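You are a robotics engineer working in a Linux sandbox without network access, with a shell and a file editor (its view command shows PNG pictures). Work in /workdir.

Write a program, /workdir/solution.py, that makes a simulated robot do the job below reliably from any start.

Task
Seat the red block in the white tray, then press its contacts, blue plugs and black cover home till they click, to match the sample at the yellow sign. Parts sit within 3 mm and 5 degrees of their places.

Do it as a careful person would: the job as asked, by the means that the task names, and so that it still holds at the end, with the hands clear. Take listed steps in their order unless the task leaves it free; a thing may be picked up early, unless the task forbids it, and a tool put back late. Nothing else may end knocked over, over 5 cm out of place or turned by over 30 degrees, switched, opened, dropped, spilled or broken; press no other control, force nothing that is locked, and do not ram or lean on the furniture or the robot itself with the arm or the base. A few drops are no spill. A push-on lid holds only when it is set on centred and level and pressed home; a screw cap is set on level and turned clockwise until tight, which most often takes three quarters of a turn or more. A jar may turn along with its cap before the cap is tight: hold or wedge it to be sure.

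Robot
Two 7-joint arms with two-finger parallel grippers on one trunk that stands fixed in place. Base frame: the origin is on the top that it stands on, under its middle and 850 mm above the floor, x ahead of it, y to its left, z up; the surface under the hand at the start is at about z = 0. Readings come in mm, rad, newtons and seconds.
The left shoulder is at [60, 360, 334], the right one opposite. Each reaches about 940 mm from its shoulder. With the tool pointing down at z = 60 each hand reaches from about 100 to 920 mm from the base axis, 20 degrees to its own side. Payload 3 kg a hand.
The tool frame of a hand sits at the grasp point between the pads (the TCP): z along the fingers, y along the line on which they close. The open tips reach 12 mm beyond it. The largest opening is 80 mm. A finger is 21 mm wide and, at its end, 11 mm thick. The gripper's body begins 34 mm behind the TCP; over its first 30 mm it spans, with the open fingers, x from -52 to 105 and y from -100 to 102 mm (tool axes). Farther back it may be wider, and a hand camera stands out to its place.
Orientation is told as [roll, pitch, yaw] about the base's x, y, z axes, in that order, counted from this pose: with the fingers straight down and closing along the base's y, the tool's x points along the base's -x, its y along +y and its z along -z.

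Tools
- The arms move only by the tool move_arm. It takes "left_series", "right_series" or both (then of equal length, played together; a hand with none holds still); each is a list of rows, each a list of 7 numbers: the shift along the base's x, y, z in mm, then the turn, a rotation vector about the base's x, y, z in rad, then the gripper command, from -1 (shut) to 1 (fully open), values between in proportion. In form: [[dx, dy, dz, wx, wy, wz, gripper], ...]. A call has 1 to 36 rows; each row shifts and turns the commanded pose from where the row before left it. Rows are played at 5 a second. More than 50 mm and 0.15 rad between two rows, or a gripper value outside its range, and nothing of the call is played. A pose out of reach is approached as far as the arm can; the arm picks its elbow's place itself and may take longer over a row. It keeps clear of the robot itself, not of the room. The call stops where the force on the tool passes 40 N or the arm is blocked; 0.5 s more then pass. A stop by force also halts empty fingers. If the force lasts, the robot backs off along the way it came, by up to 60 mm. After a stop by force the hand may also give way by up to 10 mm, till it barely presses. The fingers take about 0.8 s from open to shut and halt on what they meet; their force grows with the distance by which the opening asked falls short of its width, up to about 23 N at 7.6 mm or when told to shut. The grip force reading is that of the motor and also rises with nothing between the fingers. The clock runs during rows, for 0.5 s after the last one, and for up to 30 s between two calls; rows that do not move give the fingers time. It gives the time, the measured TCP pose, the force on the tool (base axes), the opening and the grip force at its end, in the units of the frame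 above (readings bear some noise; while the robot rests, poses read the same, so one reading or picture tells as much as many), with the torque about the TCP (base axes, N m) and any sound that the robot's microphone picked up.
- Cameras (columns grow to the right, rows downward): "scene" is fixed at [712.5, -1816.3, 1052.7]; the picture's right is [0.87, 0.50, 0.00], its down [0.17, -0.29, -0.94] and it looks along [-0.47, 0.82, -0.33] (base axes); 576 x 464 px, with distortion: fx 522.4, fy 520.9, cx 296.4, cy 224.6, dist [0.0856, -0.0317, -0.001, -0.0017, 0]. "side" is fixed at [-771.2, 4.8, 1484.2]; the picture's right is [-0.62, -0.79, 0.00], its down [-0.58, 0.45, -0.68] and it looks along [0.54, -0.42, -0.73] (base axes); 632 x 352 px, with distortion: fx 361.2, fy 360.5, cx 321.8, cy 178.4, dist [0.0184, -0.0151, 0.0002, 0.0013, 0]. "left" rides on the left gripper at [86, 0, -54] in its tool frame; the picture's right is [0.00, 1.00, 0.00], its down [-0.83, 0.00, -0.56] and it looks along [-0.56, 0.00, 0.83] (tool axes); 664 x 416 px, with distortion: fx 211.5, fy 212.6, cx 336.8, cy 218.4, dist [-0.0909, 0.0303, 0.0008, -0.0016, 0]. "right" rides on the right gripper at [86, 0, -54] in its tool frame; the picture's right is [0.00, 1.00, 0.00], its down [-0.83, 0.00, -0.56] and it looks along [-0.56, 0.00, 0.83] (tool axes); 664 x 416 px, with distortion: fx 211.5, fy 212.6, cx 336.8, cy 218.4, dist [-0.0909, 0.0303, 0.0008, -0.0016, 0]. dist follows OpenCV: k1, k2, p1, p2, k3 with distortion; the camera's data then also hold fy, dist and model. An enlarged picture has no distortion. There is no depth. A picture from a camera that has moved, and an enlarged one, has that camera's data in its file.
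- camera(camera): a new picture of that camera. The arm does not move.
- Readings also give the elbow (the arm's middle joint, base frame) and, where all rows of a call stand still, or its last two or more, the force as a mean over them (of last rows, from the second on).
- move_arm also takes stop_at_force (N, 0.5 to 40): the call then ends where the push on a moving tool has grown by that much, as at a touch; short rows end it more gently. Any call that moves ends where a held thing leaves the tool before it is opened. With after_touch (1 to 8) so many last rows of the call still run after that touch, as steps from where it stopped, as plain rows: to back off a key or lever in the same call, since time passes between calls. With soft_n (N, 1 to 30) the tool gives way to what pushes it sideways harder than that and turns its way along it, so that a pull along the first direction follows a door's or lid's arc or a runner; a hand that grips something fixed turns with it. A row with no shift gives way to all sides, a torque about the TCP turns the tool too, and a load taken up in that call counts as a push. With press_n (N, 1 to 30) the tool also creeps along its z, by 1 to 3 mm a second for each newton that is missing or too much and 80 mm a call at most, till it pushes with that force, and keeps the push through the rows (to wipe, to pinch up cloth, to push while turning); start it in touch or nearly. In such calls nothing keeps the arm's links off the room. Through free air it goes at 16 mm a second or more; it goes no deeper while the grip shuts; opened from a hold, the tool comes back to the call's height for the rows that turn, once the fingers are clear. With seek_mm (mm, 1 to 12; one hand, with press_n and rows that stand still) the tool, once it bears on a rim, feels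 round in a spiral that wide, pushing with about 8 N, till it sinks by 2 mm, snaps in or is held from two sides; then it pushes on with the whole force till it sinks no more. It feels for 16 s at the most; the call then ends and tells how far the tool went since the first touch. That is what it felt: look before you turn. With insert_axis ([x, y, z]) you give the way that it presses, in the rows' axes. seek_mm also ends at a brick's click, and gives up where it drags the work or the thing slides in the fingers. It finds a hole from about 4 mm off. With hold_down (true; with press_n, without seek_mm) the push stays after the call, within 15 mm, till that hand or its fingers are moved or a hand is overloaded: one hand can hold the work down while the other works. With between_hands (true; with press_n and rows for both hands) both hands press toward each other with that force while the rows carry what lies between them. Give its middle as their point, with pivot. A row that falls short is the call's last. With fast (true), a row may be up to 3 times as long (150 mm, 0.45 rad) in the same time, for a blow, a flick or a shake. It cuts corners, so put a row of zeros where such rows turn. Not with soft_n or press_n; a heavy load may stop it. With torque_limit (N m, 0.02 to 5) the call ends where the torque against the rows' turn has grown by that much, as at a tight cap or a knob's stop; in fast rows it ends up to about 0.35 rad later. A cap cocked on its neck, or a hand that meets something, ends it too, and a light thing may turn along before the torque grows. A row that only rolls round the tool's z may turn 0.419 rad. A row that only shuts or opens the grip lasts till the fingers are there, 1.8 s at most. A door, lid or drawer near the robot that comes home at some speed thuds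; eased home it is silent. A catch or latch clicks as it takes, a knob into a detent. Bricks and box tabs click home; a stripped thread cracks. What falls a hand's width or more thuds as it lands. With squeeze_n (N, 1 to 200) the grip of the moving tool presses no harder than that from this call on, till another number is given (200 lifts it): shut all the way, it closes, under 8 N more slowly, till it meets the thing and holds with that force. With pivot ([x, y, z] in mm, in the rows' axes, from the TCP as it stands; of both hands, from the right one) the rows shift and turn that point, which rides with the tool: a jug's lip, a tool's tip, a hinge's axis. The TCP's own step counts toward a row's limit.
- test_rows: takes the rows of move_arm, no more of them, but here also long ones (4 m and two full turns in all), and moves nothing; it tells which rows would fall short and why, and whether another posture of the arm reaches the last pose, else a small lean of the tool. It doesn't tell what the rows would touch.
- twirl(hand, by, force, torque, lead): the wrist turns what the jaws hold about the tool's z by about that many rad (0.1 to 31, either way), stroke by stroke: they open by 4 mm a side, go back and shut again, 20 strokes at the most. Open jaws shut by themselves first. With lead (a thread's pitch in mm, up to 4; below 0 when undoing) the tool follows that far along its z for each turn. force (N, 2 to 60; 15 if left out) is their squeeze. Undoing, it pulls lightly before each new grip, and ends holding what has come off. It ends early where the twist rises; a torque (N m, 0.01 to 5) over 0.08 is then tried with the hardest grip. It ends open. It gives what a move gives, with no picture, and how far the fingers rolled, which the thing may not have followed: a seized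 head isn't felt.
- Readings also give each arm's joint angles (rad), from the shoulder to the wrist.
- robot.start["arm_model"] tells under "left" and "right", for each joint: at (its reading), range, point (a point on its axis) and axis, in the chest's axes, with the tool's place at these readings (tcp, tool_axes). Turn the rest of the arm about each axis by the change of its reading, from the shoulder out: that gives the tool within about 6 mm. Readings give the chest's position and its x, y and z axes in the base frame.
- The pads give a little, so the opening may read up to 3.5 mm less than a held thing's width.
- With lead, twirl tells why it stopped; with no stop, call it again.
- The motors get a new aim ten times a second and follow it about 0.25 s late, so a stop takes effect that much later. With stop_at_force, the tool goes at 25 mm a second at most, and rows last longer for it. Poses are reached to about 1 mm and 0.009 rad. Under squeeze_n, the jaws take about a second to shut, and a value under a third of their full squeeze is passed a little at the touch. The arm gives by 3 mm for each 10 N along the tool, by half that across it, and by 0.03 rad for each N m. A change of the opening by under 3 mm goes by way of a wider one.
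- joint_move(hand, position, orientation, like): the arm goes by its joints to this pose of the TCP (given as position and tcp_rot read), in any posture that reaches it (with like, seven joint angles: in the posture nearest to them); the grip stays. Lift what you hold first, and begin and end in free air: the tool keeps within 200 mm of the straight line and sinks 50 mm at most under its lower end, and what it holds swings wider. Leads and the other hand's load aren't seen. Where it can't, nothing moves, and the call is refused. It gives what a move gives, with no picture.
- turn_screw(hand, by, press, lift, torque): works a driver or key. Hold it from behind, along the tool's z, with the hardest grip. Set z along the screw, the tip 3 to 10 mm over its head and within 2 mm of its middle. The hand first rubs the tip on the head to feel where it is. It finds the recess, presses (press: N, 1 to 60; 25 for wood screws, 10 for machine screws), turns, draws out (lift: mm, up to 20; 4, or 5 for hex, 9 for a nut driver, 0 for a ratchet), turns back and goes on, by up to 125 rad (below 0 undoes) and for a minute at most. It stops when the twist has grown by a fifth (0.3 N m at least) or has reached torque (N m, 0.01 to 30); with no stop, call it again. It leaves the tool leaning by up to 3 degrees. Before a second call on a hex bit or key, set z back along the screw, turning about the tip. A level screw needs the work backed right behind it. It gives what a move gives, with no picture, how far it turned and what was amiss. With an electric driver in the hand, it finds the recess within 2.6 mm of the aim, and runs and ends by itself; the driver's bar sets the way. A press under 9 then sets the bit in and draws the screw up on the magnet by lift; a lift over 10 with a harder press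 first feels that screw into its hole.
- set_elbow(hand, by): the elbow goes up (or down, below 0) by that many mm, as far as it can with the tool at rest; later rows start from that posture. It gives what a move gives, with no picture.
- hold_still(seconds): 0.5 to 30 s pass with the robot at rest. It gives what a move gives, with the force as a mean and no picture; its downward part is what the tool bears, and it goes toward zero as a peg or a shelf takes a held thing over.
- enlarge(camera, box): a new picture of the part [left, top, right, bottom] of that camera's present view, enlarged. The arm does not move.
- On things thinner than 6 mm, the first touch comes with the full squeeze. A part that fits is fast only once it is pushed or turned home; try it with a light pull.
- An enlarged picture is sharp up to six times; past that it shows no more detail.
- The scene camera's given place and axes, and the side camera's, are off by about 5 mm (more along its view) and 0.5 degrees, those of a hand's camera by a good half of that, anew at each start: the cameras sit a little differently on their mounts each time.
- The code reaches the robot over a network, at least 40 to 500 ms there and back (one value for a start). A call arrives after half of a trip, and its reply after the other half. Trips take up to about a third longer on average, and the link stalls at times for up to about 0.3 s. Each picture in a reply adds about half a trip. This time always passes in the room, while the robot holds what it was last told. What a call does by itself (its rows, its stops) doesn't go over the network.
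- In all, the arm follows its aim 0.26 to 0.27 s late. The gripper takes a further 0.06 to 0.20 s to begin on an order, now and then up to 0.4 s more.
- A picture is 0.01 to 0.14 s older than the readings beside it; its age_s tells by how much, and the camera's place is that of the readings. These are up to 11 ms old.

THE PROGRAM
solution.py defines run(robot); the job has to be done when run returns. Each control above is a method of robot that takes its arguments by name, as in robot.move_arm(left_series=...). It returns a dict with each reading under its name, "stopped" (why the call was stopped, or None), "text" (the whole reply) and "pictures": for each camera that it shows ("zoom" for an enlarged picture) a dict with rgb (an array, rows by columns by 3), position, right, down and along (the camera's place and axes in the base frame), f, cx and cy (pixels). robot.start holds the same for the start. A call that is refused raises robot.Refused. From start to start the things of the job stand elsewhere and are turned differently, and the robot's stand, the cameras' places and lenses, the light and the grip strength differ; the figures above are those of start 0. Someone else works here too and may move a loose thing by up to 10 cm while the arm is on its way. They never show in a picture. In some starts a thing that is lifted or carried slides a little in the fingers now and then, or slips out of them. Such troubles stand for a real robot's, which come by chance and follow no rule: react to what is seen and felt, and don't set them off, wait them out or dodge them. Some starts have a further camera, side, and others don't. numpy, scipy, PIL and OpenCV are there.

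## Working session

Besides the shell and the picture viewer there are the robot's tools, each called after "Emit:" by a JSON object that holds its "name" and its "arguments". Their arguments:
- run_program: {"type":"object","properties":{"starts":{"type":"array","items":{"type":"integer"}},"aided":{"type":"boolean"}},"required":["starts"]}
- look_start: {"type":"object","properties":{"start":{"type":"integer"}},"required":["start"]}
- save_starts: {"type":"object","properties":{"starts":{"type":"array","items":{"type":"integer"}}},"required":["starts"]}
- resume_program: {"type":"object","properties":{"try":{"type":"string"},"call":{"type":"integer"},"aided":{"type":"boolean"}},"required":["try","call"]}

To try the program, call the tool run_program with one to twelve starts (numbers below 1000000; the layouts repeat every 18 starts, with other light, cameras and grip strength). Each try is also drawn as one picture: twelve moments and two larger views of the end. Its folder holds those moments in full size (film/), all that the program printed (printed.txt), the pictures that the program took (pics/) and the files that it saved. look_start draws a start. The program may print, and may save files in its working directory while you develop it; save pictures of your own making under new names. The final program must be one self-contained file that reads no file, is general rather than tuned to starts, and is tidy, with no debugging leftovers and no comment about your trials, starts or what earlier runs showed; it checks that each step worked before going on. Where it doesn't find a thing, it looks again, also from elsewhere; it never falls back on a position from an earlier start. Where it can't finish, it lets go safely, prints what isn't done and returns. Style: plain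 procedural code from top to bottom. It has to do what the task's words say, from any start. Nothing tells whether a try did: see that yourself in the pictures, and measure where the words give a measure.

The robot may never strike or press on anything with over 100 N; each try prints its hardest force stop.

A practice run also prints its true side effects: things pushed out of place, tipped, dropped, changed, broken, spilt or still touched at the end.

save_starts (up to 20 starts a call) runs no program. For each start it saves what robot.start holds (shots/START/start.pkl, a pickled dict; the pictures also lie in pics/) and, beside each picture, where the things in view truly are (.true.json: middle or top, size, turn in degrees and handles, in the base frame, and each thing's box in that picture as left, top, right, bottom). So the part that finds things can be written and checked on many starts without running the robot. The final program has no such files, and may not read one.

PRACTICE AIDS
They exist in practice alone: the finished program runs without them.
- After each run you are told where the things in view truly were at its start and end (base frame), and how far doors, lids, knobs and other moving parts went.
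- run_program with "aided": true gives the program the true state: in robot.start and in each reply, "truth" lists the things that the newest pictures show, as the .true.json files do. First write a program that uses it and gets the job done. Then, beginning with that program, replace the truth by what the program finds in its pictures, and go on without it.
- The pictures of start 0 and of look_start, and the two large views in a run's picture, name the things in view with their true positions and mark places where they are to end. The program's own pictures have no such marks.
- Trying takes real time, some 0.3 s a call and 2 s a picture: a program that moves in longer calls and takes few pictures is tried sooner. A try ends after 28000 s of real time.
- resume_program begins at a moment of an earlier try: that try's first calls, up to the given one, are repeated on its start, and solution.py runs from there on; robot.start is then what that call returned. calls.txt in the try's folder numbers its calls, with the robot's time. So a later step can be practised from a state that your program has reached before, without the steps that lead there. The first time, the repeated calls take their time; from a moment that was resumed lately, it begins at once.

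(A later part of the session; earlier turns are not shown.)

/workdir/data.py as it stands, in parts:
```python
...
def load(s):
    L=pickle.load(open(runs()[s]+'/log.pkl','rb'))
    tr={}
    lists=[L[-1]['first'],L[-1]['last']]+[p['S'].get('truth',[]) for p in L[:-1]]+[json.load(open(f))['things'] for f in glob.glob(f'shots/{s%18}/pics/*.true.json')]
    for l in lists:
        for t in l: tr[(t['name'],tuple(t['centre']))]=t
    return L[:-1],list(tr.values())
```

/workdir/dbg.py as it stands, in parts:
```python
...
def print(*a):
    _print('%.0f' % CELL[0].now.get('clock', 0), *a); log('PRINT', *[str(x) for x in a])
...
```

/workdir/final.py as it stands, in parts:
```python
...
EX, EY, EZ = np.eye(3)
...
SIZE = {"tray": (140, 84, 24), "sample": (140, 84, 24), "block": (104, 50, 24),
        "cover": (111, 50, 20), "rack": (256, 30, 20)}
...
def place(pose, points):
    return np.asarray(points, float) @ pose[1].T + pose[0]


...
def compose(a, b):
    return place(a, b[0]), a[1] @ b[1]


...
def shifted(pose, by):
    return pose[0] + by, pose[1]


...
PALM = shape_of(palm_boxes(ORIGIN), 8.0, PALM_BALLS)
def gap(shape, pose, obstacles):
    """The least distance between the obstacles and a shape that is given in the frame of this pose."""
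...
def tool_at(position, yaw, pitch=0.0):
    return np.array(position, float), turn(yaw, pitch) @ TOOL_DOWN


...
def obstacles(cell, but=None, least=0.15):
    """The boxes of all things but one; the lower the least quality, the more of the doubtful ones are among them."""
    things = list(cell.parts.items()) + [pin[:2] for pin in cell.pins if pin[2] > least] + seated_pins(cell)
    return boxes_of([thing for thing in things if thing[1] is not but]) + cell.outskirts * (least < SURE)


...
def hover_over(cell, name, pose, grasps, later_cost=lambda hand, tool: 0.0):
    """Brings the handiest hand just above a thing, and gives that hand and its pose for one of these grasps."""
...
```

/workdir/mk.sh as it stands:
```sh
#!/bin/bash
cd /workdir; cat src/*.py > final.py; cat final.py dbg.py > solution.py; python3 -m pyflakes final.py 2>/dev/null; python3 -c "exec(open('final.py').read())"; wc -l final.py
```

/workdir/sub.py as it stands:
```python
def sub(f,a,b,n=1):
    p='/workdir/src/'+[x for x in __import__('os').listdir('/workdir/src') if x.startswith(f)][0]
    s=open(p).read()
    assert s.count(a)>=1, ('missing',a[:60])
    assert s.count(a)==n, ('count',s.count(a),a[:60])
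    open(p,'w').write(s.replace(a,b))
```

```bash
cd /workdir && cat runs/028_start375/printed.txt | head -40; cat dbg.py; cat ctx.py
```

```text
38 cover before [('black cover', [345.0, 172.0, 10.0], -59.0, 0)]
70 cover expected <317.4 182.2 -1.0|121.1 -0.0 0.0> [('black cover', [325.0, 181.0, 10.0], -59.0, 0)]
70 block before [('red block', [578.0, -87.0, 12.0], -147.0, 0)]
82 block expected <608.1 -86.8 -0.2|-147.6 -0.0 -0.0> [('red block', [603.0, -87.0, 12.0], -148.0, 0)]
real 173 cpu 33 pics 9 clicks 0
Traceback (most recent call last):
  File "solution.py", line 1756, in run
    try: _run(Spy(robot))
         ~~~~^^^^^^^^^^^^
  File "solution.py", line 1787, in _run
    lying = truth(cell, lambda x: x['tilt'] > 45 and x['centre'][2] < 15)
  File "solution.py", line 1763, in truth
    return [(x['name'], x['centre'], x['yaw'], x['tilt']) for x in t if word(x)][:1]
                                                                        ~~~~^^^
  File "solution.py", line 1787, in <lambda>
    lying = truth(cell, lambda x: x['tilt'] > 45 and x['centre'][2] < 15)
                                  ~^^^^^^^^
KeyError: 'tilt'


# ======== development wrappers (not part of the final program)
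import pickle, time, traceback
np.set_printoptions(precision=1, suppress=True, linewidth=200)
LOGF = open('trace.txt', 'w'); PICS = []; CELL = []; T0 = time.time()
def fmt(v):
    if isinstance(v, tuple) and len(v) == 2 and isinstance(v[1], np.ndarray) and v[1].shape == (3, 3):
        e = Rotation.from_matrix(v[1] if v[1][2, 2] > 0 else v[1] @ TOOL_DOWN).as_euler('ZYX', degrees=True)
        return '<%s|%s>' % (' '.join('%.1f' % x for x in v[0]), ' '.join('%.1f' % x for x in e))
    if isinstance(v, SimpleNamespace): return '.'
    if isinstance(v, dict): return 'pic%d' % v['id'] if 'id' in v else '{..}'
    if isinstance(v, (list, tuple)): return '[' + ','.join(fmt(x) for x in v[:14]) + ']'
    if isinstance(v, np.ndarray): return str(v) if v.size < 7 else 'arr'
    if isinstance(v, float): return '%.2f' % v
    return str(v)
def log(*a):
    c = CELL[0].now.get('clock', 0) if CELL else 0
    LOGF.write('%6.1f ' % c + ' '.join(x if isinstance(x, str) else fmt(x) for x in a) + '\n'); LOGF.flush()
def wrap_fn(name, before=None, after=None):
    f = globals()[name]
    def g(*a, **k):
        if before: before(*a, **k)
        r = f(*a, **k)
        if after: after(r, *a, **k)
        return r
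    globals()[name] = g
_print = print
def print(*a):
    _print('%.0f' % CELL[0].now.get('clock', 0), *a); log('PRINT', *[str(x) for x in a])
LAST = {}
def _note(c, r):
    CELL or CELL.append(c); LAST['text'] = r['text']
wrap_fn('note', _note)
def _play(r, c, h, poses, **o):
    t = tool_pose(c, h); extra = [l[:70] for l in LAST['text'].split('\n') if not l.startswith(('left', 'right', 'chest', 'clock', 'truth'))]
    log('  play', h[0], len(poses), str(o.get('stop_at_force', '')), t, 'err', t[0] - poses[-1][0], 'F', np.array(c.now[h + '_contact_force']), 'w', c.now[h + '_width'], 'e%.0f' % _elb(c, h), np.array(c.now[h + '_elbow']).round(), str(extra or ''))
wrap_fn('play', None, _play)
def _photo(p, c, h, pts):
    p['id'] = len(PICS); PICS.append({k: (cv2.imencode('.png', v.astype(np.uint8))[1] if k == 'rgb' else v) for k, v in p.items() if k != 'edges'}); PICS[-1]['sharp'] = p['f'] / np.linalg.norm(np.mean(pts, axis=0) - p['given'][0])
    PICS[-1]['state'] = dict(pins=list(c.pins), parts=dict(c.parts), seated=dict(c.seated), load={k: dict(vars(v)) for k, v in c.load.items()}, hand=h, truth=c.now.get('truth'))
    log('  photo', p['id'], h[0], 'settle', p['tool'][0] - tool_pose(c, h)[0])
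wrap_fn('photograph', None, _photo)
wrap_fn('way_to', None, lambda r, c, h, g, then=(): r is None and log('  noway', h[0], g, 'strain', float(max(strain(h, p) for p in (g, *then))), LAST.pop('test', '')[:400].replace('\n', ' ')))
wrap_fn('find_part', None, lambda r, pics, n, *a, **k: log(' find_part', pics, n, r, r and float(quality(pics, model_of(n), r))))
wrap_fn('find_pins', None, lambda r, pics, *a: log(' find_pins', pics, ' '.join('%s%s:%.2f' % (k[0], fmt(np.r_[middle(k, p), tilt(p)]), q) for k, p, q in r)))
FP = []
wrap_fn('find_pins', lambda pics, c, h, parts, s, n, g: FP.append((CELL[0].now["clock"], [p["id"] for p in pics], c, h, dict(parts), n, list(g))))
wrap_fn('calibrate', None, lambda r, c, h: log('calib', h, c.correction[h], c.parts['tray']))
wrap_fn('hover_over', None, lambda r, c, n, p, *a: log(' grasp', n, p, r, c.opening[r[0]]))
wrap_fn('read_sample', None, lambda r, c: log('pattern', c.pattern))
wrap_fn('close_on', None, lambda r, c, h, *a: log(' closed', c.load[h].pose, c.load[h].width))
wrap_fn('measure_load', None, lambda r, c, h: log(' held', c.load[h].pose))
wrap_fn('feel_in', None, lambda r, c, h, *a: log(' feel', str([l[:200] for l in LAST['text'].split('\n') if not l.startswith(('left', 'right', 'chest', 'clock', 'truth'))])))
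def _elb(c, h):
    side = unit(np.cross(EZ, tool_pose(c, h)[0] - SHOULDER[h])); return float((c.now[h + '_elbow'] - SHOULDER[h]) @ side)
_re = raise_elbow
def raise_elbow(c, h, allowed):
    e0, t0 = _elb(c, h), c.now['clock']; _re(c, h, allowed)
    if c.now['clock'] != t0: log(' elbow', e0, '->', _elb(c, h), np.array(c.now[h + '_elbow']), str(c.now['stopped']))
wrap_fn('refit_base', None, lambda r, c, p, n: log(' base', p, c.parts[n], float(quality([p], model_of(n), c.parts[n], boxes_of(seated_pins(c))))))
wrap_fn('best_part', None, lambda r, pics, n, g, sp, sc: len(g) == 1 and log(' best_part', pics, n, r, r and float(quality(pics, model_of(n), r, sc))))
wrap_fn('find_propped_part', None, lambda r, pics, n, *a: log(' propped', pics, n, r, r and float(quality(pics, model_of(n), r))))
wrap_fn('unwind', lambda c, h: abs(c.now[h + '_joint angles'][2]) > 1.2 and log(' unwind', h, str(c.now[h + '_joint angles'])), lambda r, c, h: 'joint' in LAST.get('op', '') and log(' unwound', LAST.pop('op'), str(c.now[h + '_joint angles']), str(c.now['stopped'])))
wrap_fn('lower', None, lambda r, *a: log(' lower', float(r)))
for _n in ('seat_block', 'seat_pin', 'seat_cover', 'survey', 'search_patch', 'hand_over', 'put_down', 'press_pin', 'clear_cover', 'lift_out', 'drag_out'):
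    wrap_fn(_n, lambda c, *a, _n=_n, **k: log('==', _n, *a, 'real %.0f cpu %.0f' % (time.time() - T0, time.process_time())))
_run = run
class Spy:
    def __init__(self, r): self.r = r
    def __getattr__(self, k): return getattr(self.r, k)
    def joint_move(self, **k):
        LAST['op'] = 'joint'; return self.r.joint_move(**k)
    def test_rows(self, **k):
        r = self.r.test_rows(**k); LAST['test'] = 'n%d ' % len(list(k.values())[0]) + r['text']; return r
def run(robot):
    try: _run(Spy(robot))
    finally:
        pickle.dump(PICS, open('pics.pkl', 'wb')); pickle.dump(FP, open('fp.pkl', 'wb')); _print('real %.0f cpu %.0f pics %d clicks %d' % (time.time() - T0, time.process_time(), len(PICS), CELL[0].clicks))
import sys,glob
d=glob.glob(f'/workdir/runs/{sys.argv[1]}')[0]; t0,t1=float(sys.argv[2]),float(sys.argv[3]); w=int(sys.argv[4]) if len(sys.argv)>4 else 230
for l in open(d+'/trace.txt'):
    if t0<=float(l[:7].split()[0])<=t1 and ' photo ' not in l: print(l.rstrip()[:w].replace('  ',' '))
```

```bash
cd /workdir && python3 ctx.py 028_start375 36 90 260 | grep -v noway; echo; python3 ctx.py 028_start364 30 100 260 | grep -v noway; cat runs/028_start375/calls.txt | tail -30 | cut -c1-200
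```

```text
 37.7  play r 7 <551.4 34.5 299.7|53.9 29.2 0.4> err [-0.5 0.1 -1.1] F [-0.1 1.  0. ] w 79.70 e-18 [ 274. -210. 530.]
 37.7 find_part [pic5,pic6,pic7,pic8] tray <456.2 51.6 -1.1|139.7 0.0 0.0> 0.94
 37.7 find_part [pic5,pic6,pic7,pic8] block <578.1 -86.8 -0.2|-147.6 -0.0 -0.0> 0.82
 37.7 find_part [pic5,pic6,pic7,pic8] cover <345.6 172.0 -1.0|121.1 -0.0 0.0> 0.81
 37.7 find_part [pic5,pic6,pic7,pic8] rack <357.7 -25.0 -0.5|135.1 0.0 0.0> 0.81
 37.7 find_pins [pic5,pic6,pic7,pic8] b[225.9 68.1 18.9  0.4]:0.72 b[319.7 -58.2 19.  0.2]:0.72 g[484.1 -68.8 20.8  0.8]:0.68 g[289.4 -31.3  5.4 98.4]:0.51 s[391.8 -58.8 24.  0.9]:0.50 s[ 461.6 -178.1  20.3  0.4]:0.49 s[545.2 -35.9 20.6  3.
 37.7 PRINT cover before [('black cover', [345.0, 172.0, 10.0], -59.0, 0)]
 37.7 == drag_out cover <345.6 172.0 -1.0|121.1 -0.0 0.0> real 121 cpu 30
 64.3  play r 10 <345.2 171.3 62.8|45.2 0.1 0.1> err [-0.4 -0.7 0.8] F [-0.5 0.3 0.6] w 0.10 e-63 [ 231. -176. 545.]
 64.3 grasp cover <345.6 172.0 -1.0|121.1 -0.0 0.0> [right,<345.6 172.0 31.0|45.0 0.0 0.0>] 0
 67.0  play r 9 4.0 <346.2 171.4 32.0|45.2 0.1 0.1> err [ 0.6 -0.6 4. ] F [ 1.4 -0.3 1.1] w 0.10 e-65 [ 239. -166. 527.] ['stopped in row 9 (right hand): the force on the tool changed by as muc']
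 67.0 lower 3.97
 69.0  play r 6 <322.8 181.4 32.2|45.2 0.0 0.0> err [ 4.8 -0.3 0.2] F [ 1.2 -0.3 0.3] w 10.60 e-64 [ 228. -159. 530.] ['stops so far: 1, the hardest at 40 N', 'stopped in row 6 (right hand): the force on the tool passed its limit ']
 69.9  play r 1 <323.0 180.9 66.6|45.1 -0.1 0.0> err [ 0.2 -0.5 -0.6] F [ 0.2 0. -0.5] w 0.00 e-59 [ 217. -173. 550.] ['stops so far: 1, the hardest at 40 N']
 69.9 PRINT cover expected <317.4 182.2 -1.0|121.1 -0.0 0.0> [('black cover', [325.0, 181.0, 10.0], -59.0, 0)]
 69.9 PRINT block before [('red block', [578.0, -87.0, 12.0], -147.0, 0)]
 69.9 == drag_out block <578.1 -86.8 -0.2|-147.6 -0.0 -0.0> real 146 cpu 31
 76.0  play r 13 <577.5 -87.9 65.3|14.8 -0.1 0.1> err [-0.6 -1.1 0.5] F [-0.6 -0.2 -0.2] w 0.00 e-35 [ 280. -284. 564.] ['stops so far: 1, the hardest at 40 N']
 76.0 grasp block <578.1 -86.8 -0.2|-147.6 -0.0 -0.0> [right,<578.1 -86.8 35.8|15.0 0.0 0.0>] 0
 78.8  play r 9 4.0 <577.6 -86.1 36.0|14.9 -0.1 0.1> err [-0.5 0.7 3.2] F [0.5 0.2 1. ] w 0.00 e-33 [ 292. -274. 543.] ['stops so far: 1, the hardest at 40 N', 'stopped in row 9 (right hand): the force on the tool changed by as muc']
 78.8 lower 3.22
 80.7  play r 6 <607.9 -85.8 35.9|14.9 -0.1 0.1> err [ 0.3 0.3 -0.1] F [-0.3 0.9 4.7] w 0.00 e-32 [ 306. -273. 531.] ['stops so far: 1, the hardest at 40 N']
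 81.5  play r 1 <607.3 -86.0 68.3|14.9 -0.1 0.1> err [-0.6 -0.2 -2.6] F [0.2 0.5 0.1] w 0.00 e-30 [ 294. -277. 550.] ['stops so far: 1, the hardest at 40 N']
 81.5 PRINT block expected <608.1 -86.8 -0.2|-147.6 -0.0 -0.0> [('red block', [603.0, -87.0, 12.0], -148.0, 0)]

 30.4  play r 7 <363.4 -239.7 157.5|-30.8 -0.4 -0.1> err [-0.3 0.3 -0.4] F [ 0.5 0.3 -0.2] w 80.00 e6 [ 37. -362. 659.]
 38.1  play r 27 <328.1 -228.2 149.0|169.1 -0.3 -0.1> err [-0.3 -1.3 0.5] F [0.6 0.1 0. ] w 80.00 e-72 [ 52. -444. 652.]
 42.2  play r 13 <353.4 -204.1 129.2|78.9 0.1 0.0> err [-0.8 -0.4 -0.5] F [-0.6 -0.2 0.3] w 80.00 e-21 [ 91. -367. 658.]
 44.7  play r 5 <379.4 -197.6 208.8|49.1 15.0 -0.1> err [ 0.3 -1.3 0.2] F [0.7 0.4 0.3] w 80.00 e-11 [ 71. -366. 662.]
 44.7 find_part [pic3] tray <350.0 -230.5 -0.8|167.6 -0.0 -0.0> 0.92
 44.7 find_part [pic4] tray <350.7 -233.4 -0.8|167.6 0.0 -0.0> 0.94
 44.7 find_part [pic5] tray <348.4 -232.6 -0.1|167.7 0.0 0.0> 0.95
 44.7 find_part [pic6] tray <348.5 -231.6 -0.7|167.7 0.0 0.0> 0.93
 44.7 calib right <-1.6 0.5 0.9|0.1 0.1 -0.0> <350.0 -231.9 0.0|167.5 0.0 0.0>
 44.7 == survey real 94 cpu 16
 50.2  play r 8 <371.4 -64.9 302.6|7.8 28.7 0.0> err [-0.1 0.3 1.4] F [ 0.4 0.4 -0.8] w 80.00 e-11 [ 113. -324. 653.]
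 53.3  play r 8 <299.9 -333.4 321.9|7.6 9.1 0.3> err [ 0.3 0.2 -0.9] F [ 0.5 0.2 -0.6] w 80.00 e-88 [-122. -468. 582.]
 56.2  play r 7 <261.8 -88.0 323.1|7.4 8.6 -0.5> err [-1.4 0.2 -0.6] F [ 0.5 -0.1 -0.1] w 80.00 e24 [ -20. -428. 645.]
 59.2  play r 7 <407.5 -310.4 301.9|7.8 29.6 0.5> err [-0.2 0.2 1.2] F [ 0.6 -1.  0.1] w 80.00 e-23 [ 70. -382. 659.]
 59.2 find_part [pic7,pic8,pic9,pic10] tray <350.1 -232.2 -0.5|167.5 -0.0 -0.0> 0.96
 59.2 find_part [pic7,pic8,pic9,pic10] block <345.4 -447.4 -0.6|77.2 -0.0 0.0> 0.69
 59.2 find_part [pic7,pic8,pic9,pic10] cover <361.3 -62.4 -0.8|27.0 0.0 0.0> 0.78
 59.2 find_part [pic7,pic8,pic9,pic10] rack <234.9 -169.8 -0.1|90.3 -0.0 0.0> 0.77
 59.2 find_pins [pic7,pic8,pic9,pic10] b[193.5 -92.1 19.2  1.1]:0.72 g[148.3 -69.5 21.2  1.1]:0.71 b[168.9 -11.8 19.2  0.3]:0.70 g[ 265.9 -114.7  21.1  0.8]:0.65 s[ 249.5 -341.9  21.   0.5]:0.40 s[ 175.8 -261.  20.4  0.1]:0.39 s[ 182.2 -162. 
 59.2 PRINT cover before [('black cover', [362.0, -63.0, 10.0], 27.0, 0)]
 59.2 == drag_out cover <361.3 -62.4 -0.8|27.0 0.0 0.0> real 183 cpu 41
 89.3  play r 11 <361.4 -63.5 60.6|45.0 0.1 0.0> err [ 0.1 -1.1 -1.4] F [-0.6 0.3 -0.6] w 0.00 e6 [ 170. -244. 619.]
 89.3 grasp cover <361.3 -62.4 -0.8|27.0 0.0 0.0> [right,<361.3 -62.4 31.2|45.0 0.0 0.0>] 0
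 92.0  play r 9 4.0 <362.1 -63.0 32.0|44.9 0.0 0.0> err [ 0.8 -0.6 3.8] F [ 0.6 -0.5 -0.3] w 0.00 e8 [ 188. -223. 603.] ['stopped in row 9 (right hand): the force on the tool changed by as muc']
 92.0 lower 3.77
 93.1  play r 6 <361.2 -60.4 31.9|44.9 0.1 -0.1> err [ 4.3 -26.9 -0.1] F [-0.4 0.6 1.4] w 0.00 e4 [ 190. -225. 604.] ['stops so far: 1, the hardest at 40 N', 'stopped in row 2 (right hand): the force on the tool passed its limit ']
 94.1  play r 1 <361.5 -61.3 66.7|45.0 0.0 -0.1> err [ 0.3 -0.9 -0.2] F [0.4 0.2 0.1] w 0.00 e9 [ 164. -245. 619.] ['stops so far: 1, the hardest at 40 N']
 94.1 PRINT cover expected <356.1 -32.9 -0.8|27.0 0.0 0.0> [('black cover', [362.0, -62.0, 10.0], 27.0, 0)]
 94.1 PRINT block before [('red block', [346.0, -447.0, 12.0], 77.0, 0)]
 94.1 == drag_out block <345.4 -447.4 -0.6|77.2 -0.0 0.0> real 208 cpu 43
19 29.5 s enlarge
20 29.9 s test_rows
21 32.7 s move_arm
22 32.9 s enlarge
23 33.2 s test_rows
24 35.1 s move_arm
25 35.3 s enlarge
26 35.6 s test_rows
27 37.7 s move_arm
28 37.9 s enlarge
29 59.6 s camera
30 59.9 s camera
31 60.9 s test_rows
32 64.3 s move_arm
33 67.0 s move_arm
34 69.0 s move_arm
35 69.9 s move_arm
36 70.1 s camera
37 70.4 s camera
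38 70.7 s camera
39 71.0 s camera
40 72.7 s test_rows
41 76.0 s move_arm
42 78.8 s move_arm
43 80.7 s move_arm
44 81.5 s move_arm
45 81.7 s camera
46 82.0 s camera
47 82.2 s camera
48 82.5 s camera
```

```bash
cd /workdir && cat src/e_look.py
```

```text
# ---------------------------------------------------------------- looking

def camera_pose(picture):
    axes = np.stack([picture["right"], picture["down"], picture["along"]], axis=1)
    return np.array(picture["position"], float), Rotation.from_matrix(axes).as_matrix()


def note_mount(cell, hand, picture):
    """Adds a picture's pose to the running mean of where the camera sits on the tool."""
    cell.photos[hand] += 1
    mount = compose(inverse(tool_pose(cell, hand)), camera_pose(picture))
    cell.mount[hand] = blend(cell.mount.get(hand, mount), mount, 1 / cell.photos[hand])


def photograph(cell, hand, points):
    """An enlarged picture of the part of the hand camera's view that holds these points."""
    lens = cell.robot.start["pictures"][hand]
    rays = local(compose(tool_pose(cell, hand), cell.mount[hand]), points)
    rays = (rays[:, :2] / np.maximum(rays[:, 2:], 1.0)).clip(-1.5, 1.5)
    uv = rays * (1 + lens["dist"][0] * (rays ** 2).sum(1, keepdims=True).clip(0, 1)) * lens["f"] + [lens["cx"], lens["cy"]]
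    size = np.array(lens["rgb"].shape[1::-1])
    low, high = np.clip(uv.min(0), 0, size - 40), np.clip(uv.max(0), 40, size)
    shot = cell.robot.enlarge(camera=hand, box=[int(round(v)) for v in (*low, *high)])["pictures"]["zoom"]
    note_mount(cell, hand, shot)
    given, rgb = camera_pose(shot), shot["rgb"].astype(np.float32)
    tool = compose(given, inverse(cell.mount[hand]))
    screens = finger_boxes(tool, cell.now[hand + "_width"]) + palm_boxes(tool)[:1]
    sharpness = shot["f"] / np.linalg.norm(np.mean(points, axis=0) - given[0])
    return {"rgb": rgb, "edges": edge_field(rgb, max(1.1, 0.6 * sharpness)), "f": shot["f"],
            "centre": np.array([shot["cx"], shot["cy"]]), "given": given, "tool": tool, "screens": screens,
            "load": [(body[0], body[1] + 2.0) for body in load_boxes(cell, hand, tool)],
            "pose": compose(given, cell.correction.get(hand, ORIGIN))}


def around(pose, x, y, low, high):
    return corners(box(pose, (-x, -y, low), (x, y, high)))


def view_pose(cell, hand, target, yaw, pitch, distance):
    """The tool pose from which the camera has the target in the middle of its free view."""
    tool = tool_at(np.zeros(3), yaw, pitch)
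    eye = compose(tool, cell.mount[hand])
    return shifted(tool, target - eye[0] - distance * unit(eye[1] @ [0, -0.25, 1]))


def look_from(cell, hand, poses, points, count):
    """Pictures of these points from the first few of the poses that are clear, in reach and well apart."""
    pics = []
    for pose in poses:
        if len(pics) == count:
            break
        fresh = not near_any(place(pose, cell.mount[hand][0]), [pic["given"][0] for pic in pics], 85)
        if fresh and gap(hand_shape(cell, hand), pose, obstacles(cell)) > 20 and travel(cell, hand, pose):
            pics.append(photograph(cell, hand, points))
    return pics


def in_sight(cell, hand, tool, points):
    """Tells for each point whether the camera would see it, past the fingers and their load, with the tool at this pose."""
    eye = compose(tool, cell.mount[hand])
    x, y, z = local(eye, points).T
    screens = finger_boxes(tool, max(cell.opening[hand], cell.now[hand + "_width"])) + load_boxes(cell, hand, tool)
    hidden = blocked([(pose, half + 5) for pose, half in screens], eye[0], points)
    return (abs(x) < z) & (-0.8 * z < y) & (y < 0.5 * z) & ~hidden


def close_views(cell, hand, spot):
    """Tool poses from which the camera sees this spot from close by, the handiest first."""
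    tool, parts, views = tool_pose(cell, hand), boxes_of(cell.parts.items()), []
    yaw = heading(spot - SHOULDER[hand]) + EASY_YAW[hand] + to_polar(hand, tool)[5]
    for twist, pitch, back, side in itertools.product(
            range(-135, 181, 45), (0, -20, 20), (90, 30, 140), (60, -60, 0, 130, -130)):
        eye = spot + turn(yaw + twist) @ [-back, side, 175.0]
        pose = tool_at(np.zeros(3), yaw + twist, pitch)
        pose = shifted(pose, eye - place(pose, cell.mount[hand][0]))
        if in_sight(cell, hand, pose, spot + 20 * np.array([EX, EY, -EX, -EY])).all() and not blocked(parts, eye, spot):
            turning = abs(to_polar(hand, pose)[5] - to_polar(hand, tool)[5])
            views.append((turning / 90 + abs(pitch) / 15 + abs(np.hypot(back, side) - 110) / 25
                          + 3 * strain(hand, pose) ** 4 + np.linalg.norm(pose[0] - tool[0]) / 1000, pose))
    return [pose for _, pose in sorted(views, key=lambda view: view[0]) if strain(hand, pose) < 0.97]


def hands_for(cell, spot):
    """Both hands: first the one at work, unless the other is much nearer to this spot."""
    return sorted(SHOULDER, key=lambda hand: np.linalg.norm(spot - SHOULDER[hand]) - 330 * (hand == cell.hand))


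def inspect(cell, spot, points):
    """Two close pictures of these points, from different sides."""
    for hand in hands_for(cell, spot):
        use_hand(cell, hand)
        pics = look_from(cell, hand, close_views(cell, hand, spot), points, 2)
        if len(pics) == 2:
            return pics
    return []


def views_of(cell, hand, target, angles):
    easy = heading(target - SHOULDER[hand]) + EASY_YAW[hand]
    return [view_pose(cell, hand, target, easy + yaw, pitch, distance) for yaw, pitch, distance in angles]


def mark_position(pic, pose, mark):
    """Where the picture shows the tray's yellow dot (mark 0) or the recess of one of its screws."""
    radius, step = (4.5, 0.15) if mark == 0 else (1.4, 0.15)
    grid = place(pose, ground_grid(TRAY_MARKS[mark], 2 * radius + 2.4, step, TRAY_MARKS[mark][2]))
    rgb = sample(pic["rgb"], project(pic, grid))
    signal = rgb[..., :2].mean(-1) - rgb[..., 2] if mark == 0 else -rgb.mean(-1)
    r = np.linalg.norm(ground_grid((0, 0), round(1.8 * radius / step) * step, step, 0.0), axis=-1)
    disc, near = np.clip((radius - r) / 0.5 + 0.5, 0, 1), r < 1.6 * radius
    score = cv2.matchTemplate(signal, ((disc - disc[near].mean()) * near).astype(np.float32), cv2.TM_CCORR)
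    top = np.maximum(score - (score.max() - 0.1 * np.ptp(score)), 0)
    i, j = np.array(ndimage.center_of_mass(top)) + len(r) // 2
    return project(pic, sample(grid.astype(np.float32), np.array([j, i])))


def calibrate(cell, hand):
    """Finds how the hand's camera really sits on its mount, from the tray's marks seen from several sides."""
    centre = place(cell.parts["tray"], [0, 0, 24])
    angles = [(-100, 0, 200), (0, 30, 220), (100, 0, 190), (10, 0, 170), (-55, 10, 220), (55, 10, 220), (-20, 15, 260)]
    pics = look_from(cell, hand, views_of(cell, hand, centre, angles), around(cell.parts["tray"], 84, 56, 24, 24), 4)
    screens = boxes_of(seated_pins(cell) + [part for part in cell.parts.items() if part[0] == "block"])
    seen = []
    for pic in pics:
        tray = find_part([pic], "tray", centre, 90, screens=screens)
        if tray is not None:
            tray = fit([pic], model_of("tray"), tray, (3, 3, 5, 1, 1, 2), (1.5, 1, 0.7), screens)
            shown = in_view(pic, place(tray, TRAY_MARKS), screens)
            seen += [(pic, mark, mark_position(pic, tray, mark)) for mark in np.flatnonzero(shown)]

    def unpack(x):
        return (x[:3], Rotation.from_rotvec(x[3:6] / 1000).as_matrix()), flat_pose(*x[6:8], 0, x[8])

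    def misses(x):
        correction, tray = unpack(x)
        marks = place(tray, TRAY_MARKS)
        errors = [(project(dict(pic, pose=compose(pic["given"], correction)), marks[mark]) - uv)
                  * np.linalg.norm(marks[mark] - pic["given"][0]) / pic["f"] for pic, mark, uv in seen]
        return np.r_[np.ravel(errors), x[:3] / 30, x[3:6] / 50]

    x = np.r_[np.zeros(6), centre[:2], heading(cell.parts["tray"][1][:, 0])]
    for loss in ("soft_l1", "cauchy"):
        x = least_squares(misses, x, loss=loss, f_scale=0.2).x
    if (np.linalg.norm(misses(x)[:-6].reshape(-1, 2), axis=1) < 0.5).sum() < 10:
        raise Trouble("the tray's marks were not seen well enough to check the camera")
    cell.correction[hand], cell.parts["tray"] = unpack(x)


def use_hand(cell, hand):
    """Makes this the hand at work: the other goes to rest, and this one's camera is checked once."""
    rest(cell, OTHER[hand])
    cell.hand = hand
    unwind(cell, hand)
    if hand not in cell.correction:
        calibrate(cell, hand)


def note_part(cell, name, pose):
    cell.parts[name] = pose
    if name == "block" and cell.joined:
        cell.parts["tray"] = shifted(pose, -POCKET_FLOOR * EZ)


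def find_parts(cell, pics, names, centre, half):
    for name in names:
        pair = ("tray", "block") if cell.joined and name == "block" else (name,)
        others = [part for part in cell.parts.items() if part[0] not in pair]
        pose = find_part(pics, name, centre, half, boxes_of(others), POCKET_FLOOR * (len(pair) - 1))
        if pose is not None:
            note_part(cell, name, pose)


def get_bearings(cell):
    """Finds the sample, the tray and the block from high above the table."""
    rest(cell, "left")
    wanted = ("sample", "tray", "block")
    for x, y, yaw in ((400, -50, 45), (400, 150, 45), (450, -300, 0), (550, -50, 20), (330, -100, 90)):
        spot = flat_pose(x, y, 0, yaw)
        view = view_pose(cell, "right", spot[0], yaw, 14, 480)
        for pic in look_from(cell, "right", [view], around(spot, 260, 470, 0, 0), 1):
            find_parts(cell, [pic], wanted, spot[0], 430)
        if all(name in cell.parts for name in wanted):
            cell.area = work_area(cell)
            cell.outskirts = outskirts(cell)
            return calibrate(cell, "right")
    raise Trouble("not found: " + ", ".join(name for name in wanted if name not in cell.parts))


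def overlook(cell, area, half, height, count):
    """Pictures of a patch of the table from places round it; each call uses other places."""
    cell.surveys += 1
    hand, poses = cell.hand, []
    area = min((area, compose(area, flat_pose(0, 0, 0, 180))),
               key=lambda frame: abs(to_polar(hand, tool_at(frame[0], heading(frame[1][:, 0])))[5]))
    for angle in 47.0 * cell.surveys + np.array([0, 180, 90, 270, 45, 225, 135, 315]):
        offset = turn(angle) @ EX * [0.25, 0.45, 0] * height + height * EZ
        tool = tool_at(np.zeros(3), heading(area[1][:, 0]), 19 + np.degrees(np.arctan2(offset[0], height)))
        poses.append(shifted(tool, place(area, offset) - place(tool, cell.mount[hand][0])))
    pics = look_from(cell, hand, poses, around(area, *half, 0, 40), count)
    return pics if len(pics) > 1 else []


def in_bounds(cell, spot):
    """Whether a spot lies in the work area, where a hand can get at it."""
    return (spot[0] > 60 and distance_to(cell.outskirts, spot) > 30 and distance_to(trunk_boxes(), spot) > 45
            and distance_to(sign_boxes(cell.parts["sample"]), spot) > 15)


def visits(pin, spots):
    return sum(np.linalg.norm(middle(*pin[:2]) - spot) < 10 for spot in spots)


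def note_pins(cell, pics, centre, half, count, least):
    """Replaces what is known of the loose pins in this square by what the pictures show."""
    known = [pose for kind, pose, _ in cell.pins if np.abs(middle(kind, pose) - centre)[:2].max() < half]
    found = [pin for pin in find_pins(pics, centre, half, cell.parts, seated_pins(cell), count, known)
             if in_bounds(cell, middle(*pin[:2])) and pin[2] > (SURE if visits(pin, cell.in_vain) else least)]
    fresh = [middle(*pin[:2]) for pin in found]
    cell.pins = found + [pin for pin in cell.pins if np.abs(middle(*pin[:2]) - centre)[:2].max() > half - 12
                         and not near_any(middle(*pin[:2]), fresh, 10)]


def near_any(point, others, distance):
    return any(np.linalg.norm(point - other) < distance for other in others)


def work_area(cell):
    """A frame in the middle of the table's used part, with y along the row of parts and x away from the robot."""
    row = cell.parts["sample"][0] - cell.parts["block"][0]
    centre, across = cell.parts["block"][0] + 0.45 * row, unit(np.cross(row, EZ))
    across *= np.sign(across @ centre)
    return flat_pose(*(centre - 40 * across)[:2], 0, heading(across))


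def outskirts(cell):
    """Boxes that stand for whatever else may be on the table round the work area."""
    low, high = sorted(local(cell.area, cell.parts[name][0])[1] for name in ("block", "sample"))
    return [box(cell.area, (x0, y0, -50), (x1, y1, 150)) for x0, x1, y0, y1 in (
        (-900, -280, -900, 900), (280, 900, -900, 900), (-280, 280, -900, low - 140), (-280, 280, high + 140, 900))]


def missing_parts(cell):
    held = [load.name for load in cell.load.values()]
    return [name for name in ("block", "cover") if name not in cell.parts and name not in held]


def survey(cell):
    """Looks for the parts and pins anew, over the whole work area at once."""
    use_hand(cell, "right")
    pics = overlook(cell, cell.area, (210, 330), 390, 4)
    if pics:
        held = [load.name for load in cell.load.values()] + ["sample"] + ["tray"] * cell.joined
        find_parts(cell, pics, [name for name in SIZE if name not in held], cell.area[0], 360)
        note_pins(cell, pics, cell.area[0], 290, 24, 0.1)


def search_patch(cell, spot):
    """Looks more closely round one spot, also for parts that do not lie flat."""
    use_hand(cell, hands_for(cell, spot)[0])
    pics = overlook(cell, (spot * [1, 1, 0], cell.area[1]), (130, 150), 290, 3)
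    if pics:
        find_parts(cell, pics, missing_parts(cell), spot, 190)
        for name in missing_parts(cell):
            pose = find_propped_part(pics, name, spot, cell.parts["sample"])
            if pose is not None:
                cell.parts[name] = pose
        note_pins(cell, pics, spot, 135, 14, 0.15)


def search(cell):
    """Looks where something was lost; else over the whole work area, at once or patch by patch in turn."""
    if cell.lost is not None:
        spot, cell.lost = cell.lost, None
        return search_patch(cell, spot)
    cell.searches += 1
    if cell.searches > 9:
        raise Trouble("it was not found")
    if cell.searches % 3:
        survey(cell)
    else:
        for x, y in ((-120, 230), (-120, 0), (-120, -230), (120, -230), (120, 0), (120, 230)):
            search_patch(cell, place(cell.area, [x, y, 0]))


def read_sample(cell):
    """Notes the kind of pin in each hole of the sample."""
    pose = cell.parts["sample"]
    target, front = place(pose, [0, 0, 50]), heading(pose[1][:, 1])
    for hand in ("right", "left"):
        use_hand(cell, hand)
        poses = [view_pose(cell, hand, target, front + yaw, pitch, 220) for yaw, pitch in (
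            (180, 34), (100, 0), (-100, 0), (60, 0), (-60, 0), (0, 0), (140, 20), (-140, 20))]
        pics = look_from(cell, hand, poses, around(pose, 78, 48, 24, 66), 2)
        pose = find_part(pics, "sample", target, 90) if pics else None
        if pose is not None:
            cell.parts["sample"] = pose
            cell.pattern = [pin_kind(pics, compose(pose, (hole + 4.5 * EZ, np.eye(3))), sign_boxes(pose)) for hole in HOLES]
            return
        pose = cell.parts["sample"]
    raise Trouble("the sample could not be read")
```

```bash
cd /workdir && tail -18 runs/028_start364/calls.txt; cat runs/028_start364/printed.txt | head; ls runs/028_start364 runs/028_start364/film
```

```text
37 86.3 s test_rows
38 89.3 s move_arm
39 92.0 s move_arm
40 93.1 s move_arm
41 94.1 s move_arm
42 94.4 s camera
43 94.7 s camera
44 95.1 s camera
45 95.5 s camera
46 98.5 s test_rows
47 102.5 s move_arm
48 105.3 s move_arm
49 107.2 s move_arm
50 110.3 s move_arm
51 110.5 s camera
52 110.9 s camera
53 111.2 s camera
54 111.6 s camera
59 cover before [('black cover', [362.0, -63.0, 10.0], 27.0, 0)]
94 cover expected <356.1 -32.9 -0.8|27.0 0.0 0.0> [('black cover', [362.0, -62.0, 10.0], 27.0, 0)]
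94 block before [('red block', [346.0, -447.0, 12.0], 77.0, 0)]
110 block expected <317.2 -457.6 -0.6|77.2 -0.0 0.0> [('red block', [319.0, -457.0, 12.0], 77.0, 0)]
real 241 cpu 45 pics 11 clicks 0
Traceback (most recent call last):
runs/028_start364:
calls.txt
film
film.png
fp.pkl
pics
pics.pkl
printed.txt
solution.py
trace.txt

runs/028_start364/film:
00_0s.png
01_15s.png
02_24s.png
03_38s.png
04_45s.png
05_56s.png
06_84s.png
07_94s.png
08_95s.png
09_110s.png
10_111s.png
11_112s.png
```

```bash
cd /workdir && cat > solution.py <<'EOF'
import numpy as np
def run(robot):
    def show(tag, r):
        t = r.get('truth') or robot.camera(camera='scene').get('truth') or []
        c = [(x['centre'], x['yaw']) for x in t if 'cover' in x['name']][:1]
        print(tag, np.round(r['right_position'],1), 'F', r['right_contact_force'], 'w', r['right_width'], r['stopped'], c)
    def row(d, g=-1.0): return [*map(float, d), 0, 0, 0, g]
    d = np.array([-0.17, 0.98, 0])
    for k in range(6):
        r = robot.move_arm(right_series=[row(d*2.5)]*2, press_n=3.0); show('p3', r)
    r = robot.move_arm(right_series=[row((0,0,10))]); show('up', r)
    for g in (-0.2, -1.0):
        r = robot.move_arm(right_series=[row((0,0,0), g)]); 
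        r = robot.move_arm(right_series=[row((0,0,-2), g)]*8, stop_at_force=4.0); show('down', r)
        r = robot.move_arm(right_series=[row(-d*5, g)]*6, press_n=5.0); show('p5 %s' % g, r)
        r = robot.move_arm(right_series=[row((0,0,10), g)]); show('up', r)
        r = robot.move_arm(right_series=[row((0,0,-2), g)]*8, stop_at_force=4.0); show('down', r)
        r = robot.move_arm(right_series=[row((0,0,-1.5), g)]); show('preload', r)
        r = robot.move_arm(right_series=[row(d*5, g)]*6, stop_at_force=10.0); show('plain %s' % g, r)
        r = robot.move_arm(right_series=[row((0,0,10), g)]); show('up', r)
EOF
```

```text
(no output)
```

Emit:
{"name": "resume_program", "arguments": {"try": "028_start364", "call": 39, "aided": true}}

```text
start 364: the program ran to its end; ended at 124 s after 23 calls; force stops 2, the hardest at 40 N; side effects: none; picture: runs/029_start364/film.png
truly, at the start (base frame, mm): white tray middle [350.0, -232.0, 12.0], turned 167.0 degrees; red block middle [346.0, -447.0, 12.0], turned 77.0 degrees; silver contact middle [250.0, -343.0, 21.0], turned -62.0 degrees; gold contact middle [149.0, -70.0, 21.0], turned 9.0 degrees; silver contact middle [394.0, -351.0, 21.0], turned -26.0 degrees; blue plug middle [194.0, -92.0, 19.0], turned 66.0 degrees; blue plug middle [170.0, -12.0, 19.0], turned -164.0 degrees; silver contact middle [176.0, -261.0, 21.0], turned 126.0 degrees; silver contact middle [183.0, -163.0, 6.0], turned -94.0 degrees; gold contact middle [267.0, -115.0, 21.0], turned 86.0 degrees; black cover middle [362.0, -63.0, 10.0], turned 27.0 degrees; hopper lid middle [49.0, -613.0, 140.0], turned to -0.0 degrees (shut 0.0, open 112.0); contact rack middle [235.0, -170.0, 10.0], turned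 90.0 degrees; backlight button middle [140.0, -683.0, 34.0], slid to -0.0 (shut 0.0, open 4.0)
truly, at the end (base frame, mm): white tray middle [350.0, -232.0, 12.0], turned 167.0 degrees; red block middle [346.0, -447.0, 12.0], turned 77.0 degrees; silver contact middle [250.0, -343.0, 21.0], turned -62.0 degrees; gold contact middle [149.0, -70.0, 21.0], turned 9.0 degrees; silver contact middle [394.0, -351.0, 21.0], turned -26.0 degrees; blue plug middle [194.0, -92.0, 19.0], turned 66.0 degrees; blue plug middle [170.0, -12.0, 19.0], turned -164.0 degrees; silver contact middle [176.0, -261.0, 21.0], turned 126.0 degrees; silver contact middle [183.0, -163.0, 6.0], turned -94.0 degrees; gold contact middle [267.0, -115.0, 21.0], turned 86.0 degrees; black cover middle [360.0, -41.0, 10.0], turned 27.0 degrees; contact rack middle [235.0, -170.0, 10.0], turned 90.0 degrees; hand press lever middle [444.0, 865.0, 278.0], turned to -0.0 degrees (shut 0.0, open 72.0); hand press ram middle [470.0, 820.0, 153.0], slid to 0.0 (shut 0.0, open 22.0); steel stud middle [655.0, 770.0, 31.0], slid to 0.0 (shut 0.0, open 6.0)
truly, parts that move: hopper lid turns from 0 (shut) to 112 (open) degrees: -0 at the start, -0 to -0 on the way, -0 at the end; backlight button slides from 0 (shut) to 4 (open) mm: -0 at the start, -0 to -0 on the way, -0 at the end; hand press lever turns from 0 (shut) to 72 (open) degrees: -0 at the start, -0 to -0 on the way, -0 at the end; hand press ram slides from 0 (shut) to 22 (open) mm: 0 at the start, 0 to 0 on the way, 0 at the end; steel stud slides from 0 (shut) to 6 (open) mm: 0 at the start, 0 to 0 on the way, 0 at the end
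.9 -42.5  31.9] F [0.0, -1.8, 3.6] w 0.0 None [([359.0, -44.0, 10.0], 27.0)]
p3 [357.4 -37.9  31.9] F [0.8, -0.9, 3.3] w 0.0 None [([358.0, -39.0, 10.0], 27.0)]
p3 [357.6 -32.4  31.8] F [0.4, -1.5, 4.8] w 0.0 None [([357.0, -35.0, 10.0], 27.0)]
up [356.6 -32.3  40.4] F [0.8, -0.6, 0.2] w 0.0 None [([357.0, -35.0, 10.0], 27.0)]
down [357.2 -31.5  32.1] F [0.3, -0.1, 0.0] w 32.0 stopped in row 7 (right hand): the force on the tool changed by as much as was asked; the commanded pose now lies on the row's line, as far along as the tool got [([357.0, -35.0, 10.0], 27.0)]
p5 -0.2 [362.6 -60.2  32.2] F [-1.0, 2.6, 5.8] w 32.0 None [([363.0, -63.0, 10.0], 27.0)]
up [361.7 -61.3  40. ] F [-0.7, -0.3, 0.0] w 32.0 None [([363.0, -63.0, 10.0], 27.0)]
down [362.7 -61.2  31.9] F [-0.7, 0.2, 0.8] w 32.0 stopped in row 7 (right hand): the force on the tool changed by as much as was asked; the commanded pose now lies on the row's line, as far along as the tool got [([363.0, -63.0, 10.0], 27.0)]
preload [362.2 -62.1  31.9] F [-1.1, 1.6, 2.5] w 32.0 None [([362.0, -64.0, 10.0], 27.0)]
plain -0.2 [357.7 -32.4  32. ] F [1.5, -3.1, 5.9] w 32.1 None [([359.0, -37.0, 10.0], 27.0)]
up [357.5 -32.7  39.4] F [0.2, 0.6, -0.3] w 32.1 None [([358.0, -37.0, 10.0], 27.0)]
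down [357.2 -31.7  31.9] F [0.4, 1.3, -0.1] w 0.0 stopped in row 6 (right hand): the force on the tool changed by as much as was asked; the commanded pose now lies on the row's line, as far along as the tool got [([358.0, -37.0, 10.0], 27.0)]
p5 -1.0 [359.7 -45.9  31.9] F [-0.3, -0.8, 0.9] w 0.0 stopped in row 5 (right hand): the force on the tool passed its limit at 40 N (the readings are from after the stop); the commanded pose is now the measured one [([360.0, -45.0, 10.0], 27.0)]
up [359.1 -45.9  42.7] F [0.8, -0.1, 0.3] w 0.0 None [([360.0, -45.0, 10.0], 27.0)]
down [359.4 -45.2  32. ] F [0.0, -0.1, 0.9] w 0.0 stopped in row 7 (right hand): the force on the tool changed by as much as was asked; the commanded pose now lies on the row's line, as far along as the tool got [([360.0, -45.0, 10.0], 27.0)]
preload [359.4 -45.3  31.9] F [0.1, -0.3, 2.8] w 0.0 None [([360.0, -45.0, 10.0], 27.0)]
plain -1.0 [356.2 -30.7  31.9] F [-0.7, -0.5, 1.4] w 0.0 stopped in row 5 (right hand): the force on the tool passed its limit at 40 N (the readings are from after the stop); the commanded pose is now the measured one [([360.0, -41.0, 10.0], 27.0)]
up [356.2 -31.3  42.1] F [-0.1, -0.3, 0.8] w 0.0 None [([360.0, -41.0, 10.0], 27.0)]
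```

```bash
cd /workdir && cat sub.py && cat > e18.py <<'EOF'
from sub import sub
sub('f', '''"""Slides the block or the cover under the shut fingers to where there is room to grip it."""''',
 '''"""Slides the block or the cover under the fingertips to where there is room to grip it."""''')
sub('f', '''    top = place(pose, [0, 0, SIZE[name][2]])
    hand, tool = hover_over(cell, name, pose, [(0.0, tool_at(top + 12 * EZ, yaw), 0) for yaw in range(0, 360, 15)],
                            lambda hand, tool: 50 * (gap(PALM, shifted(tool, way), obstacles(cell)) < 3))
''', '''    stances = [(0.0, compose(pose, tool_at((0, 0, SIZE[name][2] + 12), yaw)), 38) for yaw in range(0, 360, 90)]
    hand, tool = hover_over(cell, name, pose, stances,
                            lambda hand, tool: 50 * (gap(PALM, shifted(tool, way), obstacles(cell)) < 3))
''')
EOF
python3 e18.py && sed -i "s/x\['tilt'\]/x.get('tilt', 0)/g; s/x\['yaw'\]/x.get('yaw')/g" test_rescue.py && ./mk.sh && cat final.py dbg.py test_rescue.py > solution.py; python3 - <<'EOF'
import json,glob
f=sorted(glob.glob('/workdir/shots/4/pics/*scene*.true.json'))
print(f)
for x in json.load(open(f[0])): print({k:v for k,v in x.items() if k!='box'})
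EOF
```

```text
def sub(f,a,b,n=1):
    p='/workdir/src/'+[x for x in __import__('os').listdir('/workdir/src') if x.startswith(f)][0]
    s=open(p).read()
    assert s.count(a)>=1, ('missing',a[:60])
    assert s.count(a)==n, ('count',s.count(a),a[:60])
    open(p,'w').write(s.replace(a,b))
1679 final.py
['/workdir/shots/4/pics/000_scene.true.json']Traceback (most recent call last):
  File "<stdin>", line 4, in <module>
AttributeError: 'str' object has no attribute 'items'
```

```bash
cd /workdir && python3 - <<'EOF'
import json,glob,pickle
d=json.load(open('/workdir/shots/4/pics/000_scene.true.json'))
print(json.dumps(d)[:2500])
P=pickle.load(open('runs/028_start364/pics.pkl','rb'))
print(P[-1]['state']['truth'])
EOF
```

```text
{"time_s": 0.0, "things": [{"name": "white tray", "centre": [350.0, -232.0, 12.0], "size": [140.0, 84.0, 24.0], "yaw": 167.0, "tilt": 0, "foot_top_z": [0.0, 24.0], "box": [105, 335, 151, 364]}, {"name": "red block", "centre": [346.0, -447.0, 12.0], "size": [104.0, 50.0, 24.0], "yaw": 77.0, "tilt": 0, "foot_top_z": [0.0, 24.0], "box": [107, 304, 122, 327]}, {"name": "silver contact", "centre": [250.0, -343.0, 21.0], "size": [12.0, 12.0, 42.0], "yaw": -62.0, "tilt": 0, "foot_top_z": [0.0, 42.0], "box": [147, 315, 150, 325]}, {"name": "gold contact", "centre": [149.0, -70.0, 21.0], "size": [12.0, 12.0, 42.0], "yaw": 9.0, "tilt": 0, "foot_top_z": [0.0, 42.0], "box": [201, 349, 205, 360]}, {"name": "silver contact", "centre": [394.0, -351.0, 21.0], "size": [12.0, 12.0, 42.0], "yaw": -26.0, "tilt": 0, "foot_top_z": [0.0, 42.0], "box": [104, 327, 109, 337]}, {"name": "blue plug", "centre": [194.0, -92.0, 19.0], "size": [12.0, 12.0, 38.0], "yaw": 66.0, "tilt": 0, "foot_top_z": [0.0, 38.0], "box": [185, 351, 189, 361]}, {"name": "blue plug", "centre":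 [170.0, -12.0, 19.0], "size": [12.0, 12.0, 38.0], "yaw": -164.0, "tilt": 0, "foot_top_z": [0.0, 38.0], "box": [200, 363, 205, 373]}, {"name": "silver contact", "centre": [176.0, -261.0, 21.0], "size": [12.0, 12.0, 42.0], "yaw": 126.0, "tilt": 0, "foot_top_z": [0.0, 42.0], "box": [174, 320, 178, 331]}, {"name": "silver contact", "centre": [183.0, -163.0, 6.0], "size": [12.0, 12.0, 42.0], "yaw": -94.0, "tilt": 95, "foot_top_z": [-5.0, 16.0], "box": [177, 343, 190, 348]}, {"name": "gold contact", "centre": [267.0, -115.0, 21.0], "size": [12.0, 12.0, 42.0], "yaw": 86.0, "tilt": 0, "foot_top_z": [0.0, 42.0], "box": [161, 354, 165, 365]}, {"name": "black cover", "centre": [362.0, -63.0, 10.0], "size": [111.0, 50.0, 20.0], "yaw": 27.0, "tilt": 0, "foot_top_z": [0.0, 20.0], "box": [117, 367, 157, 399]}, {"name": "backlight button", "centre": [140.0, -683.0, 34.0], "handles": [[140.0, -683.0, 38.0]], "moves": "slides", "axis": [0.0, 0.0, -1.0], "now": -0.0, "shut_open": [0.0, 4.0]}]}
[{'name': 'white tray', 'centre': [350.0, -232.0, 12.0], 'size': [140.0, 84.0, 24.0], 'yaw': 167.0, 'tilt': 0, 'foot_top_z': [0.0, 24.0]}, {'name': 'red block', 'centre': [346.0, -447.0, 12.0], 'size': [104.0, 50.0, 24.0], 'yaw': 77.0, 'tilt': 0, 'foot_top_z': [0.0, 24.0]}, {'name': 'silver contact', 'centre': [250.0, -343.0, 21.0], 'size': [12.0, 12.0, 42.0], 'yaw': -62.0, 'tilt': 0, 'foot_top_z': [0.0, 42.0]}, {'name': 'gold contact', 'centre': [149.0, -70.0, 21.0], 'size': [12.0, 12.0, 42.0], 'yaw': 9.0, 'tilt': 0, 'foot_top_z': [0.0, 42.0]}, {'name': 'silver contact', 'centre': [394.0, -351.0, 21.0], 'size': [12.0, 12.0, 42.0], 'yaw': -26.0, 'tilt': 0, 'foot_top_z': [0.0, 42.0]}, {'name': 'blue plug', 'centre': [194.0, -92.0, 19.0], 'size': [12.0, 12.0, 38.0], 'yaw': 66.0, 'tilt': 0, 'foot_top_z':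 [0.0, 38.0]}, {'name': 'blue plug', 'centre': [170.0, -12.0, 19.0], 'size': [12.0, 12.0, 38.0], 'yaw': -164.0, 'tilt': 0, 'foot_top_z': [0.0, 38.0]}, {'name': 'silver contact', 'centre': [176.0, -261.0, 21.0], 'size': [12.0, 12.0, 42.0], 'yaw': 126.0, 'tilt': 0, 'foot_top_z': [0.0, 42.0]}, {'name': 'silver contact', 'centre': [183.0, -163.0, 6.0], 'size': [12.0, 12.0, 42.0], 'yaw': -94.0, 'tilt': 95, 'foot_top_z': [-5.0, 16.0]}, {'name': 'gold contact', 'centre': [267.0, -115.0, 21.0], 'size': [12.0, 12.0, 42.0], 'yaw': 86.0, 'tilt': 0, 'foot_top_z': [0.0, 42.0]}, {'name': 'black cover', 'centre': [362.0, -63.0, 10.0], 'size': [111.0, 50.0, 20.0], 'yaw': 27.0, 'tilt': 0, 'foot_top_z': [0.0, 20.0]}, {'name': 'hand press lever', 'centre': [444.0, 865.0, 278.0], 'handles': [[444.0, 865.0, 370.0]], 'moves': 'turns', 'axis': [0.0, 1.0, 0.0], 'pivot': [444.0, 865.0, 160.0], 'now': -0.0, 'shut_open': [0.0, 72.0]}, {'name': 'contact rack', 'centre': [235.0, -170.0, 10.0], 'size': [256.0, 30.0, 20.0], 'yaw': 90.0, 'tilt': 0, 'foot_top_z': [0.0, 20.0]}, {'name': 'hand press ram', 'centre': [470.0, 820.0, 153.0], 'moves': 'slides', 'axis': [0.0, 0.0, -1.0], 'now': 0.0, 'shut_open': [0.0, 22.0]}, {'name': 'steel stud', 'centre': [655.0, 770.0, 31.0], 'moves': 'slides', 'axis': [0.0, 0.0, -1.0], 'now': 0.0, 'shut_open': [0.0, 6.0]}]
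```

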